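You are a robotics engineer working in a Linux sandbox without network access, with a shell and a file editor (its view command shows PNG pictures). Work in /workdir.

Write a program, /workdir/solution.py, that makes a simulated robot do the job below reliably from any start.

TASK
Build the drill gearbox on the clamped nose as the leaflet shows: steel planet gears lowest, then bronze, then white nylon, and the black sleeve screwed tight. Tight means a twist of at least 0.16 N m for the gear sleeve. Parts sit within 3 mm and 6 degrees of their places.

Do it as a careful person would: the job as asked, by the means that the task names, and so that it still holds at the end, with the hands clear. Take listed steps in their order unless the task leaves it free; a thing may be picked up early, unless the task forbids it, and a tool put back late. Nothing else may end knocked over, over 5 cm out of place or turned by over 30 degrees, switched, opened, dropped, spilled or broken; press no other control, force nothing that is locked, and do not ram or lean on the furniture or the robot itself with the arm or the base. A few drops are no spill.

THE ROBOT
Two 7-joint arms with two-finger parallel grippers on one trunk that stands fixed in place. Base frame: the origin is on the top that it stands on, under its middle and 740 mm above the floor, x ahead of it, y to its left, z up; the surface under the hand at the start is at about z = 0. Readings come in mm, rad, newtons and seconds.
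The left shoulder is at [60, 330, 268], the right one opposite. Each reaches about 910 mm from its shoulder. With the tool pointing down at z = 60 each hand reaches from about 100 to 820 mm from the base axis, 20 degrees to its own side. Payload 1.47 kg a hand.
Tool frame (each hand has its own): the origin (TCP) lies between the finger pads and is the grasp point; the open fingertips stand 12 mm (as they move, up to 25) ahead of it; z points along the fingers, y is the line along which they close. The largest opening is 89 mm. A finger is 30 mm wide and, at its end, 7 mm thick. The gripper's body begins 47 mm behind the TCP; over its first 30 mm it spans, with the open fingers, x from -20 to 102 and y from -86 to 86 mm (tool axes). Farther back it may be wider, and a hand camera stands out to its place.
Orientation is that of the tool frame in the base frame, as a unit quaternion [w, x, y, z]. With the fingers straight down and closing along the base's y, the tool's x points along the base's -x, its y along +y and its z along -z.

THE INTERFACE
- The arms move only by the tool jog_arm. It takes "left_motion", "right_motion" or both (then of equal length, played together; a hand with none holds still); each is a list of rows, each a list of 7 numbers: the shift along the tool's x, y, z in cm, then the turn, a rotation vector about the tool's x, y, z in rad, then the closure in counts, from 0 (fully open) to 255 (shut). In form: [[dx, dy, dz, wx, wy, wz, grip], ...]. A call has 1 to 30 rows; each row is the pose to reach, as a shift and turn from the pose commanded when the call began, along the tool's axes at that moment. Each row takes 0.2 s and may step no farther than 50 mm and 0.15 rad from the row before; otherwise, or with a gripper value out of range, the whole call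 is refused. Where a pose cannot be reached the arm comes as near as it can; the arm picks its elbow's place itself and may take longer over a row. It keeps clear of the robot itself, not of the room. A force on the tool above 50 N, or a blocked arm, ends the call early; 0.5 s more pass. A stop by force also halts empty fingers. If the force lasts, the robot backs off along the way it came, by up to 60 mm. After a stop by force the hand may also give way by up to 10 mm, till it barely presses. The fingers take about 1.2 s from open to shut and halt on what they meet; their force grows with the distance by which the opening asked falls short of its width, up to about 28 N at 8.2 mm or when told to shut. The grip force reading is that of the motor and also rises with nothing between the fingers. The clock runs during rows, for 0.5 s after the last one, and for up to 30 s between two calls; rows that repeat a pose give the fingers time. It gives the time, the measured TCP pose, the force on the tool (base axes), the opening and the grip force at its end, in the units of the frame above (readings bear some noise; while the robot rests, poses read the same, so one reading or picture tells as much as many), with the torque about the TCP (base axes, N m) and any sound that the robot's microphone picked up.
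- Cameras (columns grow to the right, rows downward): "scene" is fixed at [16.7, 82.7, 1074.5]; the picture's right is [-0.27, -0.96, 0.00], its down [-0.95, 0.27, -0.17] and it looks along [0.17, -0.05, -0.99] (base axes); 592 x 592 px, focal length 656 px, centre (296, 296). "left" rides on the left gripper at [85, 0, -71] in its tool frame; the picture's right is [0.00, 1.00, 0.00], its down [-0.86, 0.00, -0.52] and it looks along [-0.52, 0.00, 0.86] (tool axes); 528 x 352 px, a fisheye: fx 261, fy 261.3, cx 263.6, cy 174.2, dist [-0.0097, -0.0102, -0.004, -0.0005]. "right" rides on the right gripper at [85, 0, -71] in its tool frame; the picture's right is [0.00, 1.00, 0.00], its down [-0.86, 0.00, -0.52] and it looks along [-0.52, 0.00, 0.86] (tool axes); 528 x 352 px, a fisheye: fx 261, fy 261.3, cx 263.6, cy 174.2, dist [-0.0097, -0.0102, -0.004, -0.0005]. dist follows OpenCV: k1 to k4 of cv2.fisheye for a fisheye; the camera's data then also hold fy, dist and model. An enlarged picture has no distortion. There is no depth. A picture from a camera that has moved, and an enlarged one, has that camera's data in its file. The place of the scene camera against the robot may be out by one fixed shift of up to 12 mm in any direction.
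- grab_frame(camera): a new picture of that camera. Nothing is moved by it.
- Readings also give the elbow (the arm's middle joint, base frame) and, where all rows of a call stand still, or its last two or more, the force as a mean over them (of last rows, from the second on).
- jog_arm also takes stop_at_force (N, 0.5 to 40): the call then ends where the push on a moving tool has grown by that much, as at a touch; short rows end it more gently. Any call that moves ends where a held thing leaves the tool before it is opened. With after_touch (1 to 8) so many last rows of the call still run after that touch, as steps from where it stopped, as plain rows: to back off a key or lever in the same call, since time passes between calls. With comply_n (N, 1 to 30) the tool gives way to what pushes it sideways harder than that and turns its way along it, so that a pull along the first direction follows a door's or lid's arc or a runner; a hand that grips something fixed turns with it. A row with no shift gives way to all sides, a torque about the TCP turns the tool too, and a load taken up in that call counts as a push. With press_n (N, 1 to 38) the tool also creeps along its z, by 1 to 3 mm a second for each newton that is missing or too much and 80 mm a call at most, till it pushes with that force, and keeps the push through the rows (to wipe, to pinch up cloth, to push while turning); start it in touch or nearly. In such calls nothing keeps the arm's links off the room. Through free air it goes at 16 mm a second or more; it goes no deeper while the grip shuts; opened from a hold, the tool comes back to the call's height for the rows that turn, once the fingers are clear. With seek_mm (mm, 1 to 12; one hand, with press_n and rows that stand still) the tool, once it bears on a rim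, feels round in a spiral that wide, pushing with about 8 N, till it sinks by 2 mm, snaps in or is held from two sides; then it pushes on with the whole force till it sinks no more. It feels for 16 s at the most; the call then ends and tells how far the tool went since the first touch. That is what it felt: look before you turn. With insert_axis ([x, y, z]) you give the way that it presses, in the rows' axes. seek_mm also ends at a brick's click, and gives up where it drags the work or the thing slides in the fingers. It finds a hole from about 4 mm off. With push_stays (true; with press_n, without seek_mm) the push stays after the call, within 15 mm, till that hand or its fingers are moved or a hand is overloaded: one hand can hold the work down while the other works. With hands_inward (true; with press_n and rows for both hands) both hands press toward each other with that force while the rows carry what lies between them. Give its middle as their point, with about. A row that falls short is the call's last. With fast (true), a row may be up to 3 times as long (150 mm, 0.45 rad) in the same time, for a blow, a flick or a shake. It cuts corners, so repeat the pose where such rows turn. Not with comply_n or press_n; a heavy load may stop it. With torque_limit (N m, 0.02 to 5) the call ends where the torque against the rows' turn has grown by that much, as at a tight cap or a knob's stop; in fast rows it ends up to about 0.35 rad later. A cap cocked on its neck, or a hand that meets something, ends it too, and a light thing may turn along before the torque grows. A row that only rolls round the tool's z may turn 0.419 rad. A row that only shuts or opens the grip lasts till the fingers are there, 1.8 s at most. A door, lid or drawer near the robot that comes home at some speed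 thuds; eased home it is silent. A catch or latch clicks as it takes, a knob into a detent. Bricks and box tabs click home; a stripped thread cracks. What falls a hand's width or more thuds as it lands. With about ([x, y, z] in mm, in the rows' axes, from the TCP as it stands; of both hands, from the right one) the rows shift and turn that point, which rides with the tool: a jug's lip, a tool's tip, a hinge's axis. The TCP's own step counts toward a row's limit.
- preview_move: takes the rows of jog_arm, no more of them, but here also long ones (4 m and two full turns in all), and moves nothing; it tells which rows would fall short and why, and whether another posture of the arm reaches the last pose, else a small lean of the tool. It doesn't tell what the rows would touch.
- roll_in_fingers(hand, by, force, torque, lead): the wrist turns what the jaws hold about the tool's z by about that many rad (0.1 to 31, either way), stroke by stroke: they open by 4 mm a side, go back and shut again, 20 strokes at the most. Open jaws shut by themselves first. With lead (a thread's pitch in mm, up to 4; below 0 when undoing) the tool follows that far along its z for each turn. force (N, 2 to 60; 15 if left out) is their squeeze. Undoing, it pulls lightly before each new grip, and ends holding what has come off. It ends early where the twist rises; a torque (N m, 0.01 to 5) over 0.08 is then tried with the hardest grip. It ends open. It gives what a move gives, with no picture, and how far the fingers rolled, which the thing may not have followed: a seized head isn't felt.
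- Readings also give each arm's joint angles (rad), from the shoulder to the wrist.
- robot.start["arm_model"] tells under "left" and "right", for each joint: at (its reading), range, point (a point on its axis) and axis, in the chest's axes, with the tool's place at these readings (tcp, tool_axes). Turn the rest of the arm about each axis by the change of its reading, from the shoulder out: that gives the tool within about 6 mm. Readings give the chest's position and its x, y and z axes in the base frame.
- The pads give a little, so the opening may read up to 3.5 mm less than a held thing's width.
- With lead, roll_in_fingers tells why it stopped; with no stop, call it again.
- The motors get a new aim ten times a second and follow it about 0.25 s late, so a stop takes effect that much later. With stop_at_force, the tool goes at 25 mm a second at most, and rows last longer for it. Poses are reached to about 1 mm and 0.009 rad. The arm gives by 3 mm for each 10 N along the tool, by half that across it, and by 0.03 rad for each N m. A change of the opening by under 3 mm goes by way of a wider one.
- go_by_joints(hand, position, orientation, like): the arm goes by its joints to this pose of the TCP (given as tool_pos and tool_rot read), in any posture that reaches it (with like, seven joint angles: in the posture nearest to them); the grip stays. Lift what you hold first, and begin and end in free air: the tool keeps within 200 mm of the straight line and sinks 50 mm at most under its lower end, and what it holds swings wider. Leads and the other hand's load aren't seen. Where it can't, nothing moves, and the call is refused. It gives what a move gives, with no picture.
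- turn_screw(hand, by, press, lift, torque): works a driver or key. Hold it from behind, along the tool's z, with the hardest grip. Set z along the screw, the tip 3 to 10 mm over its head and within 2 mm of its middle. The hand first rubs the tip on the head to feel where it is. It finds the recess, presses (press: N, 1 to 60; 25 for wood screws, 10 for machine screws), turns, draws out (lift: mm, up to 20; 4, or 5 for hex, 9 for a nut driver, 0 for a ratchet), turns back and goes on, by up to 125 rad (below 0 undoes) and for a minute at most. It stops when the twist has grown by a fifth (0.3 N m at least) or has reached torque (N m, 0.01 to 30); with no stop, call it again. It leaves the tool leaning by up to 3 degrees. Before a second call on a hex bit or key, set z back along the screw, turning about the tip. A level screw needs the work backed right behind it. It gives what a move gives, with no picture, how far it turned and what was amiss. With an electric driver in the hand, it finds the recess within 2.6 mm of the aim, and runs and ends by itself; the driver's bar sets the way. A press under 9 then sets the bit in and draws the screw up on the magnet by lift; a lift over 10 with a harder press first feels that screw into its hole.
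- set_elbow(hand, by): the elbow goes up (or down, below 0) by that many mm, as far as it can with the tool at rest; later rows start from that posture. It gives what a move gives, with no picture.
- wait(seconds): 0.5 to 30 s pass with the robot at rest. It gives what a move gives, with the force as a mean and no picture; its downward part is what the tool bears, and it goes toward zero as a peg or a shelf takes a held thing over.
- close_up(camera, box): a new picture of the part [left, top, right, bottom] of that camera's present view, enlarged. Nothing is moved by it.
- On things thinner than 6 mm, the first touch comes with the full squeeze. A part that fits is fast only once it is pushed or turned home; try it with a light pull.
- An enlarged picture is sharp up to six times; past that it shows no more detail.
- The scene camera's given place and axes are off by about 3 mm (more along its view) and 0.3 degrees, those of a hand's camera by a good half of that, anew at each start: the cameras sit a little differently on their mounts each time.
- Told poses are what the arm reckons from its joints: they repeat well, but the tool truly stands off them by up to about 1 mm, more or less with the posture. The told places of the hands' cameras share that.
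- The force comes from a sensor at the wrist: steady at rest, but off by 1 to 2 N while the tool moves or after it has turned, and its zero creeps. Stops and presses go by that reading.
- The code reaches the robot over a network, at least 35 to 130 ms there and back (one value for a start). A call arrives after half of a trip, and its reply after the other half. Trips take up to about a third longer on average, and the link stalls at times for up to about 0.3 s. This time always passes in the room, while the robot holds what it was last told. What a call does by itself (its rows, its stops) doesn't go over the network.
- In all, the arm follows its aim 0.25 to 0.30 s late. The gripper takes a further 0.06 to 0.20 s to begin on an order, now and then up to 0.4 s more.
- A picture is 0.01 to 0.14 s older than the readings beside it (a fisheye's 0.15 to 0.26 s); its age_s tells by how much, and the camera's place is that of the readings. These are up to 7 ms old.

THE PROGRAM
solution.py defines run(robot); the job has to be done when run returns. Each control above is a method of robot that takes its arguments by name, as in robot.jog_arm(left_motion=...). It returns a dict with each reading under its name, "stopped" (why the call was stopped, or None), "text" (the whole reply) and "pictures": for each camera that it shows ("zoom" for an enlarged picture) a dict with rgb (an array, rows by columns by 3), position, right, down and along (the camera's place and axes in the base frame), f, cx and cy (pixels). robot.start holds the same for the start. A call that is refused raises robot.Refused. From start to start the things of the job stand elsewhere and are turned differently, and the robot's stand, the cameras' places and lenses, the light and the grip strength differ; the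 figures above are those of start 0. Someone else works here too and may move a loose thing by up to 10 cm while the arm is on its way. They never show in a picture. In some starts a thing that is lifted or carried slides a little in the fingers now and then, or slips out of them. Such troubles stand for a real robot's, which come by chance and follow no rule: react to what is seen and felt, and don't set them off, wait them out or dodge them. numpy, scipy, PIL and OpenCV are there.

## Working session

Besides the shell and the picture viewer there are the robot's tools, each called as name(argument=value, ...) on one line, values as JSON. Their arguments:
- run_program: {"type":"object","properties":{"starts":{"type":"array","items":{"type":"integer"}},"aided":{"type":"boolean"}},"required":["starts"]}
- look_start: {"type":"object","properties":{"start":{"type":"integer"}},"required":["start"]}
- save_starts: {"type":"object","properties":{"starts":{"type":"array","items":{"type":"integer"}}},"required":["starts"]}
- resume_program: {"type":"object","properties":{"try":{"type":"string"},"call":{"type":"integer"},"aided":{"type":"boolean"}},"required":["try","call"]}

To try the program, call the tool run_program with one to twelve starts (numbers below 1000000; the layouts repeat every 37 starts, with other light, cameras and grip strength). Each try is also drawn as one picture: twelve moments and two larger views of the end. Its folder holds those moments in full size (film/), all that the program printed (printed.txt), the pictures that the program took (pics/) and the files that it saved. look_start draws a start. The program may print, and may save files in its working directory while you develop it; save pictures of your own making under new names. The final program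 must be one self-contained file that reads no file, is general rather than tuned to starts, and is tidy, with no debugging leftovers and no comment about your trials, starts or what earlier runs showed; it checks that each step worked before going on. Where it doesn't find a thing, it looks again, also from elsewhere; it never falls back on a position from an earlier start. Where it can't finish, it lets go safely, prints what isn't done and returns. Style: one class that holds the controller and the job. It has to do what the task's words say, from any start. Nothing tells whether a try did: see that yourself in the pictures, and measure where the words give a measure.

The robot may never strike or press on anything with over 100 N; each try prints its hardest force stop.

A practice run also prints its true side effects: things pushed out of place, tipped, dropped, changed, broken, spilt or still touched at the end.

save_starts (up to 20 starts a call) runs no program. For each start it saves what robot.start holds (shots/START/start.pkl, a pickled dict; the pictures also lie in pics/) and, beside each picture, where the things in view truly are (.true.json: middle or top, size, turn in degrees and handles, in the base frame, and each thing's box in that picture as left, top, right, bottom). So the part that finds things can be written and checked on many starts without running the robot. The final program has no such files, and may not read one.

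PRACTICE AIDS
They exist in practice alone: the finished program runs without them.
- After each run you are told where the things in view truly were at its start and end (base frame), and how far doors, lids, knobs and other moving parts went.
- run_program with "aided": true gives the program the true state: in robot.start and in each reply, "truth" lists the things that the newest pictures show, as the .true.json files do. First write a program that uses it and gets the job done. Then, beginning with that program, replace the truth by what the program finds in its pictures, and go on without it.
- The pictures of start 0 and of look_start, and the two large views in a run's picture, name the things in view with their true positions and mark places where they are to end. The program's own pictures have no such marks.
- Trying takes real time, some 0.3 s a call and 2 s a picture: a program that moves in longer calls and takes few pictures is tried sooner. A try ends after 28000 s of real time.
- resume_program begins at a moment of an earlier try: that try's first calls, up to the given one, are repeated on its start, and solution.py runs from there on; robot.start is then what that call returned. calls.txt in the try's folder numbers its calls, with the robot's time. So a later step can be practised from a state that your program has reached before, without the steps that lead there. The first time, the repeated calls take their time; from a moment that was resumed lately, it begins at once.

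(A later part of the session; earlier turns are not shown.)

run_program(starts=[37,38,39,40,44,46,54,63])

```text
start 37: the program ran to its end; ended at 885 s after 362 calls; force stops 0; side effects: none; picture: runs/032_start37/film.png
truly, at the start (base frame, mm): output spindle middle [169.0, 143.0, 27.0], turned -38.0 degrees; steel planet gear middle [290.0, 186.0, 5.0], turned 80.0 degrees; steel planet gear middle [284.0, 111.0, 5.0], turned 76.0 degrees; steel planet gear middle [324.0, 166.0, 5.0], turned -68.0 degrees; planet carrier middle [179.0, -118.0, 11.0], turned 151.0 degrees; bronze planet gear middle [253.0, 144.0, 5.0], turned 51.0 degrees; bronze planet gear middle [214.0, 80.0, 5.0], turned 100.0 degrees; bronze planet gear middle [111.0, 160.0, 5.0], turned -148.0 degrees; planet carrier middle [111.0, -200.0, 11.0], turned 17.0 degrees; nylon planet gear middle [354.0, 219.0, 5.0], turned -40.0 degrees; nylon planet gear middle [257.0, 280.0, 5.0], turned 151.0 degrees; nylon planet gear middle [183.0, 145.0, 5.0], turned -143.0 degrees; ring gear middle [133.0, 57.0, 22.0], turned 5.0 degrees; thrust washer middle [276.0, -169.0, 27.0], turned 87.0 degrees; drill motor middle [387.0, -67.0, 38.0], turned -49.0 degrees; gear sleeve middle [43.0, 201.0, 29.0], turned 110.0 degrees
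truly, at the end (base frame, mm): output spindle middle [220.0, -20.0, 49.0], turned -55.0 degrees; steel planet gear middle [228.0, -31.0, 71.0], turned 149.0 degrees; steel planet gear middle [207.0, -21.0, 71.0], turned 93.0 degrees; steel planet gear middle [226.0, -9.0, 71.0], turned -147.0 degrees; bronze planet gear middle [232.0, -15.0, 84.0], turned -156.0 degrees; bronze planet gear middle [209.0, -15.0, 84.0], turned 78.0 degrees; nylon planet gear middle [232.0, -16.0, 97.0], turned -175.0 degrees; nylon planet gear middle [209.0, -14.0, 97.0], turned 9.0 degrees; nylon planet gear middle [219.0, -34.0, 97.0], turned -106.0 degrees; drill motor middle [220.0, -21.0, 132.0], turned -65.0 degrees; gear sleeve middle [220.0, -20.0, 83.0], turned 117.0 degrees; thumb nut middle [200.0, -596.0, 139.0], turned -90.0 degrees; end bracket middle [200.0, -560.0, 129.0], turned -90.0 degrees; thumb nut middle [200.0, -524.0, 139.0], turned -90.0 degrees; new armature middle [210.0, -715.0, 70.0], turned 90.0 degrees; burnt armature middle [200.0, -560.0, 75.0], turned 90.0 degrees
Trying again: the fingers didn't close on the washer.
The gearbox is built and its sleeve is tight.

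start 38: the program ran to its end; ended at 631 s after 231 calls; force stops 0; side effects: none; picture: runs/032_start38/film.png
truly, at the start (base frame, mm): output spindle middle [248.0, -16.0, 27.0], turned -172.0 degrees; steel planet gear middle [415.0, 183.0, 5.0], turned 53.0 degrees; steel planet gear middle [153.0, -154.0, 5.0], turned 34.0 degrees; steel planet gear middle [72.0, -148.0, 5.0], turned -100.0 degrees; planet carrier middle [218.0, -167.0, 19.0], turned -82.0 degrees; bronze planet gear middle [324.0, -77.0, 5.0], turned -9.0 degrees; bronze planet gear middle [160.0, 16.0, 5.0], turned 70.0 degrees; bronze planet gear middle [324.0, -146.0, 5.0], turned -76.0 degrees; planet carrier middle [179.0, -284.0, 11.0], turned 93.0 degrees; nylon planet gear middle [266.0, -146.0, 5.0], turned -52.0 degrees; nylon planet gear middle [106.0, -86.0, 5.0], turned 72.0 degrees; nylon planet gear middle [350.0, 5.0, 5.0], turned -55.0 degrees; ring gear middle [235.0, 175.0, 22.0], turned -141.0 degrees; thrust washer middle [306.0, -293.0, 27.0], turned 81.0 degrees; drill motor middle [384.0, -59.0, 38.0], turned 32.0 degrees; gear sleeve middle [285.0, 86.0, 29.0], turned 143.0 degrees
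truly, at the end (base frame, mm): output spindle middle [220.0, -120.0, 49.0], turned -177.0 degrees; steel planet gear middle [227.0, -131.0, 71.0], turned 121.0 degrees; steel planet gear middle [226.0, -108.0, 71.0], turned 25.0 degrees; steel planet gear middle [207.0, -120.0, 71.0], turned 114.0 degrees; planet carrier middle [218.0, -167.0, 19.0], turned -82.0 degrees; bronze planet gear middle [225.0, -131.0, 84.0], turned 92.0 degrees; bronze planet gear middle [226.0, -108.0, 84.0], turned 11.0 degrees; bronze planet gear middle [206.0, -119.0, 84.0], turned -90.0 degrees; planet carrier middle [219.0, -119.0, 78.0], turned 58.0 degrees; nylon planet gear middle [266.0, -146.0, 5.0], turned -52.0 degrees; nylon planet gear middle [106.0, -86.0, 5.0], turned 72.0 degrees; nylon planet gear middle [350.0, 5.0, 5.0], turned -55.0 degrees; ring gear middle [235.0, 175.0, 22.0], turned -141.0 degrees; thrust washer middle [306.0, -293.0, 27.0], turned 81.0 degrees; drill motor middle [384.0, -59.0, 38.0], turned 32.0 degrees; gear sleeve middle [285.0, 86.0, 29.0], turned 143.0 degrees
Trying again: the carrier isn't where it was.
Trying again: the hand was stopped on its way (out of reach).
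Trying again: the hand was stopped on its way (out of reach).
Trying again: the hand was stopped on its way (out of reach).
Trying again: the hand was stopped on its way (out of reach).
Trying again: the hand was stopped on its way (out of reach).
Trying again: the hand was stopped on its way (out of reach).
Trying again: the hand was stopped on its way (out of reach).
Trying again: the hand was stopped on its way (out of reach).
Trying again: the hand was stopped on its way (out of reach).
Trying again: the hand was stopped on its way (out of reach).
Trying again: the hand was stopped on its way (out of reach).
Not done (too many tries failed): carrier, nylon gear, nylon gear, nylon gear, ring, washer, motor, sleeve, tightening the sleeve.
The hands aren't clear: the hand was stopped on its way (out of reach).

start 39: the program ran to its end; ended at 462 s after 195 calls; force stops 0; side effects: none; picture: runs/032_start39/film.png
truly, at the start (base frame, mm): output spindle middle [371.0, 11.0, 27.0], turned -79.0 degrees; steel planet gear middle [19.0, -222.0, 5.0], turned 167.0 degrees; steel planet gear middle [117.0, 20.0, 5.0], turned -42.0 degrees; steel planet gear middle [220.0, 2.0, 5.0], turned -111.0 degrees; planet carrier middle [298.0, -68.0, 11.0], turned -137.0 degrees; bronze planet gear middle [399.0, 151.0, 5.0], turned 177.0 degrees; bronze planet gear middle [134.0, -70.0, 5.0], turned -85.0 degrees; bronze planet gear middle [366.0, -64.0, 5.0], turned -112.0 degrees; planet carrier middle [382.0, -383.0, 11.0], turned 157.0 degrees; nylon planet gear middle [281.0, -120.0, 5.0], turned 1.0 degrees; nylon planet gear middle [133.0, -103.0, 5.0], turned -92.0 degrees; nylon planet gear middle [347.0, -120.0, 5.0], turned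 156.0 degrees; ring gear middle [123.0, -179.0, 22.0], turned -166.0 degrees; thrust washer middle [264.0, -275.0, 27.0], turned 84.0 degrees; drill motor middle [139.0, -440.0, 21.0], turned -18.0 degrees; gear sleeve middle [283.0, 33.0, 29.0], turned 32.0 degrees
truly, at the end (base frame, mm): output spindle middle [220.0, -120.0, 49.0], turned -107.0 degrees; steel planet gear middle [233.0, -117.0, 71.0], turned -137.0 degrees; steel planet gear middle [216.0, -132.0, 71.0], turned -16.0 degrees; planet carrier middle [220.0, -119.0, 78.0], turned -180.0 degrees; bronze planet gear middle [226.0, -130.0, 84.0], turned -103.0 degrees; bronze planet gear middle [226.0, -108.0, 84.0], turned -127.0 degrees; bronze planet gear middle [206.0, -119.0, 84.0], turned -145.0 degrees; planet carrier middle [382.0, -383.0, 11.0], turned 157.0 degrees; nylon planet gear middle [281.0, -120.0, 5.0], turned 1.0 degrees; nylon planet gear middle [347.0, -120.0, 5.0], turned 156.0 degrees; ring gear middle [123.0, -179.0, 22.0], turned -166.0 degrees; thrust washer middle [264.0, -275.0, 27.0], turned 84.0 degrees; drill motor middle [139.0, -440.0, 21.0], turned -18.0 degrees; gear sleeve middle [283.0, 33.0, 29.0], turned 32.0 degrees; thumb nut middle [200.0, -624.0, 139.0], turned -90.0 degrees; thumb nut middle [200.0, -696.0, 139.0], turned -90.0 degrees
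Trying again: the carrier can't be reached.
Trying again: the carrier can't be reached.
Trying again: the carrier can't be reached.
Trying again: the carrier can't be reached.
Trying again: the carrier can't be reached.
Trying again: the carrier can't be reached.
Trying again: the carrier can't be reached.
Trying again: the carrier can't be reached.
Trying again: the carrier can't be reached.
Trying again: the carrier can't be reached.
Trying again: the carrier can't be reached.
Trying again: the carrier can't be reached.
Not done (too many tries failed): carrier, nylon gear, nylon gear, nylon gear, ring, washer, motor, sleeve, tightening the sleeve.

start 40: the program crashed; ended at 1165 s after 480 calls; force stops 0; side effects: none; picture: runs/032_start40/film.png
truly, at the start (base frame, mm): output spindle middle [406.0, 104.0, 36.0], turned -33.0 degrees; steel planet gear middle [277.0, 119.0, 5.0], turned -65.0 degrees; steel planet gear middle [406.0, 107.0, 5.0], turned -46.0 degrees; steel planet gear middle [14.0, 160.0, 5.0], turned 46.0 degrees; planet carrier middle [127.0, -22.0, 11.0], turned -64.0 degrees; bronze planet gear middle [356.0, 73.0, 5.0], turned 155.0 degrees; bronze planet gear middle [137.0, 239.0, 5.0], turned 174.0 degrees; bronze planet gear middle [195.0, 362.0, 5.0], turned 28.0 degrees; planet carrier middle [102.0, 113.0, 11.0], turned -65.0 degrees; nylon planet gear middle [128.0, 172.0, 5.0], turned -35.0 degrees; nylon planet gear middle [179.0, 183.0, 5.0], turned -41.0 degrees; nylon planet gear middle [341.0, 278.0, 5.0], turned 98.0 degrees; ring gear middle [312.0, 198.0, 22.0], turned 143.0 degrees; thrust washer middle [263.0, -88.0, 27.0], turned 90.0 degrees; drill motor middle [288.0, 17.0, 38.0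], turned -80.0 degrees; gear sleeve middle [281.0, 441.0, 29.0], turned 101.0 degrees
truly, at the end (base frame, mm): output spindle middle [220.0, 80.0, 49.0], turned -59.0 degrees; steel planet gear middle [227.0, 92.0, 71.0], turned 169.0 degrees; steel planet gear middle [207.0, 80.0, 71.0], turned -72.0 degrees; bronze planet gear middle [219.0, 68.0, 84.0], turned 81.0 degrees; bronze planet gear middle [231.0, 88.0, 84.0], turned 49.0 degrees; bronze planet gear middle [209.0, 89.0, 84.0], turned -138.0 degrees; planet carrier middle [219.0, 81.0, 91.0], turned -77.0 degrees; nylon planet gear middle [222.0, 68.0, 97.0], turned -85.0 degrees; nylon planet gear middle [207.0, 85.0, 97.0], turned -168.0 degrees; nylon planet gear middle [229.0, 90.0, 97.0], turned -169.0 degrees; ring gear middle [220.0, 80.0, 84.0], turned 120.0 degrees; thrust washer middle [218.0, 80.0, 104.0], turned 104.0 degrees; drill motor middle [288.0, 17.0, 38.0], turned -80.0 degrees; gear sleeve middle [281.0, 441.0, 29.0], turned 101.0 degrees; thumb nut middle [200.0, -496.0, 139.0], turned -90.0 degrees; wooden parts board middle [263.0, -128.0, 28.0], turned -90.0 degrees
Trying again: the hand was stopped on its way (stopped in row 8 (right hand): the held thing left the tool; the commanded pose is now the measured one).
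Trying again: the hand was stopped on its way (stopped in row 23 (left hand): the held thing left the tool; the commanded pose is now the measured one).
Traceback (most recent call last):
  File "solution.py", line 1711, in run
    GearboxBuilder(robot).build()
    ~~~~~~~~~~~~~~~~~~~~~~~~~~~^^
  File "solution.py", line 1696, in build
    self.persist(self.fit, *self.steps[0])
    ~~~~~~~~~~~~^^^^^^^^^^^^^^^^^^^^^^^^^^
  File "solution.py", line 1752, in _persisting
    try: return _persist(self, action, *a)
                ~~~~~~~~^^^^^^^^^^^^^^^^^^
  File "solution.py", line 1643, in persist
    if action(*arguments):
       ~~~~~~^^^^^^^^^^^^
  File "solution.py", line 1617, in fit
    grasp = self.approach(thing, seats)
  File "solution.py", line 1106, in approach
    grasp = self.plan(thing, targets)
  File "solution.py", line 1762, in _planning
    t = _time.time(); g = _plan(self, thing, targets, *a)
                          ~~~~~^^^^^^^^^^^^^^^^^^^^^^^^^^
  File "solution.py", line 981, in plan
    grasps.append(self.best_grasp(thing, targets))
                  ~~~~~~~~~~~~~~~^^^^^^^^^^^^^^^^
  File "solution.py", line 1003, in best_grasp
    joints, reached = solve(self.arms[hand], tools[order])
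                      ~~~~~^^^^^^^^^^^^^^^^^^^^^^^^^^^^^^^
  File "solution.py", line 324, in solve
    if np.abs(error).max() < 1e-4:
       ~~~~~~~~~~~~~~~~~^^
ValueError: zero-size array to reduction operation maximum which has no identity

start 44: the program ran to its end; ended at 1015 s after 412 calls; force stops 0; side effects: none; picture: runs/032_start44/film.png
truly, at the start (base frame, mm): output spindle middle [201.0, 162.0, 14.0], turned -136.0 degrees; steel planet gear middle [187.0, 201.0, 5.0], turned -174.0 degrees; steel planet gear middle [191.0, 149.0, 5.0], turned 150.0 degrees; steel planet gear middle [345.0, 226.0, 5.0], turned 161.0 degrees; planet carrier middle [92.0, -52.0, 11.0], turned 149.0 degrees; bronze planet gear middle [266.0, 426.0, 5.0], turned 161.0 degrees; bronze planet gear middle [276.0, 116.0, 5.0], turned 91.0 degrees; bronze planet gear middle [379.0, 176.0, 5.0], turned 64.0 degrees; planet carrier middle [417.0, -99.0, 11.0], turned -15.0 degrees; nylon planet gear middle [301.0, 81.0, 5.0], turned 19.0 degrees; nylon planet gear middle [281.0, 44.0, 5.0], turned -10.0 degrees; nylon planet gear middle [393.0, 102.0, 5.0], turned 2.0 degrees; ring gear middle [185.0, 403.0, 22.0], turned -104.0 degrees; thrust washer middle [264.0, -71.0, 27.0], turned 86.0 degrees; drill motor middle [388.0, -18.0, 38.0], turned -149.0 degrees; gear sleeve middle [33.0, 156.0, 29.0], turned 48.0 degrees
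truly, at the end (base frame, mm): output spindle middle [220.0, 80.0, 49.0], turned -27.0 degrees; steel planet gear middle [209.0, 73.0, 71.0], turned 160.0 degrees; steel planet gear middle [232.0, 74.0, 71.0], turned -59.0 degrees; planet carrier middle [220.0, 79.0, 78.0], turned 149.0 degrees; bronze planet gear middle [209.0, 86.0, 84.0], turned 71.0 degrees; bronze planet gear middle [220.0, 66.0, 84.0], turned -73.0 degrees; bronze planet gear middle [231.0, 85.0, 84.0], turned -92.0 degrees; planet carrier middle [220.0, 79.0, 91.0], turned -59.0 degrees; nylon planet gear middle [207.0, 79.0, 97.0], turned -11.0 degrees; nylon planet gear middle [227.0, 68.0, 97.0], turned -10.0 degrees; nylon planet gear middle [226.0, 91.0, 97.0], turned -140.0 degrees; ring gear middle [220.0, 79.0, 84.0], turned -169.0 degrees; thrust washer middle [220.0, 79.0, 104.0], turned 101.0 degrees; drill motor middle [220.0, 80.0, 132.0], turned -150.0 degrees; gear sleeve middle [220.0, 80.0, 83.0], turned 54.0 degrees; thumb nut middle [200.0, -496.0, 139.0], turned -90.0 degrees
The gearbox is built and its sleeve is tight.

start 46: the program crashed; ended at 486 s after 195 calls; force stops 0; side effects: none; picture: runs/032_start46/film.png
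truly, at the start (base frame, mm): output spindle middle [211.0, 40.0, 13.0], turned -42.0 degrees; steel planet gear middle [375.0, -37.0, 5.0], turned 84.0 degrees; steel planet gear middle [234.0, 110.0, 5.0], turned -176.0 degrees; steel planet gear middle [130.0, -26.0, 5.0], turned -170.0 degrees; planet carrier middle [402.0, -53.0, 11.0], turned 132.0 degrees; bronze planet gear middle [377.0, 145.0, 5.0], turned -35.0 degrees; bronze planet gear middle [232.0, 172.0, 5.0], turned 129.0 degrees; bronze planet gear middle [223.0, 288.0, 5.0], turned 163.0 degrees; planet carrier middle [303.0, 15.0, 11.0], turned 102.0 degrees; nylon planet gear middle [116.0, 18.0, 5.0], turned -75.0 degrees; nylon planet gear middle [182.0, 141.0, 5.0], turned -131.0 degrees; nylon planet gear middle [279.0, -89.0, 5.0], turned 16.0 degrees; ring gear middle [44.0, 156.0, 22.0], turned -15.0 degrees; thrust washer middle [268.0, -184.0, 27.0], turned 81.0 degrees; drill motor middle [197.0, -122.0, 27.0], turned 176.0 degrees; gear sleeve middle [310.0, 132.0, 29.0], turned -103.0 degrees
truly, at the end (base frame, mm): output spindle middle [220.0, -20.0, 49.0], turned -132.0 degrees; steel planet gear middle [211.0, -30.0, 71.0], turned 145.0 degrees; steel planet gear middle [215.0, -8.0, 71.0], turned -80.0 degrees; steel planet gear middle [232.0, -23.0, 71.0], turned 159.0 degrees; planet carrier middle [218.0, -20.0, 78.0], turned 134.0 degrees; bronze planet gear middle [231.0, -17.0, 84.0], turned 124.0 degrees; bronze planet gear middle [209.0, -11.0, 84.0], turned 59.0 degrees; bronze planet gear middle [214.0, -33.0, 84.0], turned -171.0 degrees; planet carrier middle [303.0, 15.0, 11.0], turned 102.0 degrees; nylon planet gear middle [116.0, 18.0, 5.0], turned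 -75.0 degrees; nylon planet gear middle [182.0, 141.0, 5.0], turned -131.0 degrees; nylon planet gear middle [279.0, -89.0, 5.0], turned 16.0 degrees; ring gear middle [44.0, 156.0, 22.0], turned -15.0 degrees; thrust washer middle [268.0, -184.0, 27.0], turned 81.0 degrees; drill motor middle [197.0, -122.0, 27.0], turned 176.0 degrees; gear sleeve middle [310.0, 132.0, 29.0], turned -103.0 degrees
Trying again: the carrier isn't where it was.
Traceback (most recent call last):
  File "solution.py", line 1711, in run
    GearboxBuilder(robot).build()
    ~~~~~~~~~~~~~~~~~~~~~~~~~~~^^
  File "solution.py", line 1696, in build
    self.persist(self.fit, *self.steps[0])
    ~~~~~~~~~~~~^^^^^^^^^^^^^^^^^^^^^^^^^^
  File "solution.py", line 1752, in _persisting
    try: return _persist(self, action, *a)
                ~~~~~~~~^^^^^^^^^^^^^^^^^^
  File "solution.py", line 1643, in persist
    if action(*arguments):
       ~~~~~~^^^^^^^^^^^^
  File "solution.py", line 1625, in fit
    self.make_way(things[0])
    ~~~~~~~~~~~~~^^^^^^^^^^^
  File "solution.py", line 1568, in make_way
    if not any(self.set_aside(other) for other in [thing, *near]):
           ~~~^^^^^^^^^^^^^^^^^^^^^^^^^^^^^^^^^^^^^^^^^^^^^^^^^^^
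  File "solution.py", line 1568, in <genexpr>
    if not any(self.set_aside(other) for other in [thing, *near]):
               ~~~~~~~~~~~~~~^^^^^^^
  File "solution.py", line 1555, in set_aside
    grasp = self.approach(thing, targets)
  File "solution.py", line 1121, in approach
    grasp = self.plan(thing, targets)
  File "solution.py", line 1762, in _planning
    t = _time.time(); g = _plan(self, thing, targets, *a)
                          ~~~~~^^^^^^^^^^^^^^^^^^^^^^^^^^
  File "solution.py", line 981, in plan
    grasps.append(self.best_grasp(thing, targets))
                  ~~~~~~~~~~~~~~~^^^^^^^^^^^^^^^^
  File "solution.py", line 1003, in best_grasp
    joints, reached = solve(self.arms[hand], tools[order])
                      ~~~~~^^^^^^^^^^^^^^^^^^^^^^^^^^^^^^^
  File "solution.py", line 324, in solve
    if np.abs(error).max() < 1e-4:
       ~~~~~~~~~~~~~~~~~^^
ValueError: zero-size array to reduction operation maximum which has no identity

start 54: the program ran to its end; ended at 1352 s after 450 calls; force stops 0; side effects: none; picture: runs/032_start54/film.png
truly, at the start (base frame, mm): output spindle middle [400.0, -80.0, 13.0], turned -154.0 degrees; steel planet gear middle [269.0, 187.0, 5.0], turned -154.0 degrees; steel planet gear middle [487.0, 174.0, 5.0], turned -104.0 degrees; steel planet gear middle [366.0, -15.0, 5.0], turned -49.0 degrees; planet carrier middle [379.0, -264.0, 11.0], turned 104.0 degrees; bronze planet gear middle [385.0, 137.0, 5.0], turned -59.0 degrees; bronze planet gear middle [178.0, 55.0, 5.0], turned -86.0 degrees; planet carrier middle [159.0, -256.0, 11.0], turned -157.0 degrees; nylon planet gear middle [264.0, -83.0, 5.0], turned 109.0 degrees; nylon planet gear middle [307.0, 96.0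, 7.0], turned 19.0 degrees; nylon planet gear middle [164.0, -68.0, 5.0], turned 35.0 degrees; ring gear middle [258.0, 128.0, 22.0], turned 107.0 degrees; thrust washer middle [301.0, -145.0, 27.0], turned 92.0 degrees; drill motor middle [300.0, -52.0, 22.0], turned -18.0 degrees; gear sleeve middle [97.0, 92.0, 29.0], turned -7.0 degrees; gearbox leaflet middle [557.0, -87.0, 133.0], turned -93.0 degrees
truly, at the end (base frame, mm): output spindle middle [220.0, -20.0, 49.0], turned 122.0 degrees; steel planet gear middle [213.0, -8.0, 71.0], turned 78.0 degrees; steel planet gear middle [214.0, -31.0, 71.0], turned -133.0 degrees; steel planet gear middle [233.0, -19.0, 71.0], turned -143.0 degrees; planet carrier middle [220.0, -19.0, 78.0], turned 74.0 degrees; bronze planet gear middle [207.0, -22.0, 84.0], turned 33.0 degrees; bronze planet gear middle [224.0, -6.0, 84.0], turned 1.0 degrees; planet carrier middle [221.0, -19.0, 91.0], turned 67.0 degrees; nylon planet gear middle [226.0, -7.0, 97.0], turned -178.0 degrees; nylon planet gear middle [229.0, -30.0, 97.0], turned -2.0 degrees; nylon planet gear middle [208.0, -21.0, 97.0], turned 43.0 degrees; ring gear middle [221.0, -20.0, 84.0], turned 107.0 degrees; thrust washer middle [221.0, -19.0, 104.0], turned 120.0 degrees; drill motor middle [220.0, -20.0, 132.0], turned -90.0 degrees; gear sleeve middle [220.0, -20.0, 83.0], turned -6.0 degrees; thumb nut middle [200.0, -596.0, 139.0], turned -90.0 degrees
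Trying again: there is no free way for the hand.
Trying again: there is no free way for the hand.
Trying again: there is no free way for the hand.
Trying again: the carrier can't be reached.
Trying again: the sleeve isn't where it was.
Trying again: the carrier can't be reached.
Trying again: the sleeve isn't where it was.
Trying again: the carrier can't be reached.
Trying again: the sleeve isn't where it was.
Trying again: the carrier can't be reached.
Trying again: the sleeve isn't where it was.
The gearbox is built and its sleeve is tight.

start 63: the program ran to its end; ended at 488 s after 202 calls; force stops 0; side effects: none; picture: runs/032_start63/film.png
truly, at the start (base frame, mm): output spindle middle [315.0, 35.0, 27.0], turned 161.0 degrees; steel planet gear middle [79.0, 16.0, 5.0], turned 168.0 degrees; steel planet gear middle [185.0, 167.0, 5.0], turned -64.0 degrees; steel planet gear middle [361.0, 99.0, 5.0], turned 2.0 degrees; planet carrier middle [228.0, -130.0, 11.0], turned 71.0 degrees; bronze planet gear middle [38.0, 135.0, 5.0], turned -66.0 degrees; bronze planet gear middle [158.0, -101.0, 5.0], turned 175.0 degrees; bronze planet gear middle [292.0, -16.0, 5.0], turned -33.0 degrees; planet carrier middle [177.0, -272.0, 11.0], turned 177.0 degrees; nylon planet gear middle [297.0, 54.0, 5.0], turned 66.0 degrees; nylon planet gear middle [234.0, 81.0, 5.0], turned -51.0 degrees; nylon planet gear middle [333.0, -37.0, 5.0], turned -148.0 degrees; ring gear middle [152.0, 24.0, 22.0], turned 12.0 degrees; thrust washer middle [313.0, -181.0, 27.0], turned 94.0 degrees; drill motor middle [367.0, -50.0, 38.0], turned 119.0 degrees; gear sleeve middle [252.0, 281.0, 29.0], turned 109.0 degrees
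truly, at the end (base frame, mm): output spindle middle [220.0, -20.0, 49.0], turned 134.0 degrees; steel planet gear middle [79.0, 16.0, 5.0], turned 168.0 degrees; steel planet gear middle [217.0, -33.0, 72.0], turned -82.0 degrees; steel planet gear middle [211.0, -10.0, 72.0], turned -62.0 degrees; planet carrier middle [228.0, -130.0, 11.0], turned 71.0 degrees; bronze planet gear middle [38.0, 135.0, 5.0], turned -66.0 degrees; bronze planet gear middle [158.0, -101.0, 5.0], turned 175.0 degrees; bronze planet gear middle [292.0, -16.0, 5.0], turned -33.0 degrees; planet carrier middle [177.0, -272.0, 11.0], turned 177.0 degrees; nylon planet gear middle [297.0, 54.0, 5.0], turned 66.0 degrees; nylon planet gear middle [234.0, 81.0, 5.0], turned -51.0 degrees; nylon planet gear middle [333.0, -37.0, 5.0], turned -148.0 degrees; ring gear middle [308.0, 160.0, 22.0], turned 5.0 degrees; thrust washer middle [313.0, -181.0, 27.0], turned 94.0 degrees; drill motor middle [367.0, -50.0, 38.0], turned 119.0 degrees; gear sleeve middle [252.0, 281.0, 29.0], turned 109.0 degrees
Trying again: the gear can't be reached.
Trying again: the gear can't be reached.
Trying again: the gear can't be reached.
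Trying again: the gear can't be reached.
Trying again: the gear can't be reached.
Trying again: the gear can't be reached.
Trying again: the gear can't be reached.
Trying again: the gear can't be reached.
Trying again: the gear can't be reached.
Trying again: the gear can't be reached.
Trying again: the gear can't be reached.
Not done (too many tries failed): steel gear, carrier, bronze gear, bronze gear, bronze gear, carrier, nylon gear, nylon gear, nylon gear, ring, washer, motor, sleeve, tightening the sleeve.
```

```bash
cd /workdir; wc -l src/*.py; tail -5 /tmp/mon.log; cat dev/rep.sh
```

```text
  116 src/1_geometry.py
  167 src/2_shapes.py
  118 src/3_arm.py
  264 src/4_vision.py
   21 src/5_constants.py
  249 src/6_controller.py
  332 src/7_planner.py
  252 src/8_survey.py
  192 src/9_job.py
 1711 total
#!/bin/bash
# rep.sh RUN : one-line-per-event digest
for d in /workdir/runs/$1*; do echo "== $d"; grep -v '^  #' $d/log.txt | grep -E "${2:-WALL|MISSING|SETBACK|NOT SEATED|TIGHT|STEP|Error}" | cut -c1-${3:-150}; tail -5 $d/printed.txt | cut -c1-250; donetail: cannot open '/tmp/mon.log' for reading: No such file or directory
```

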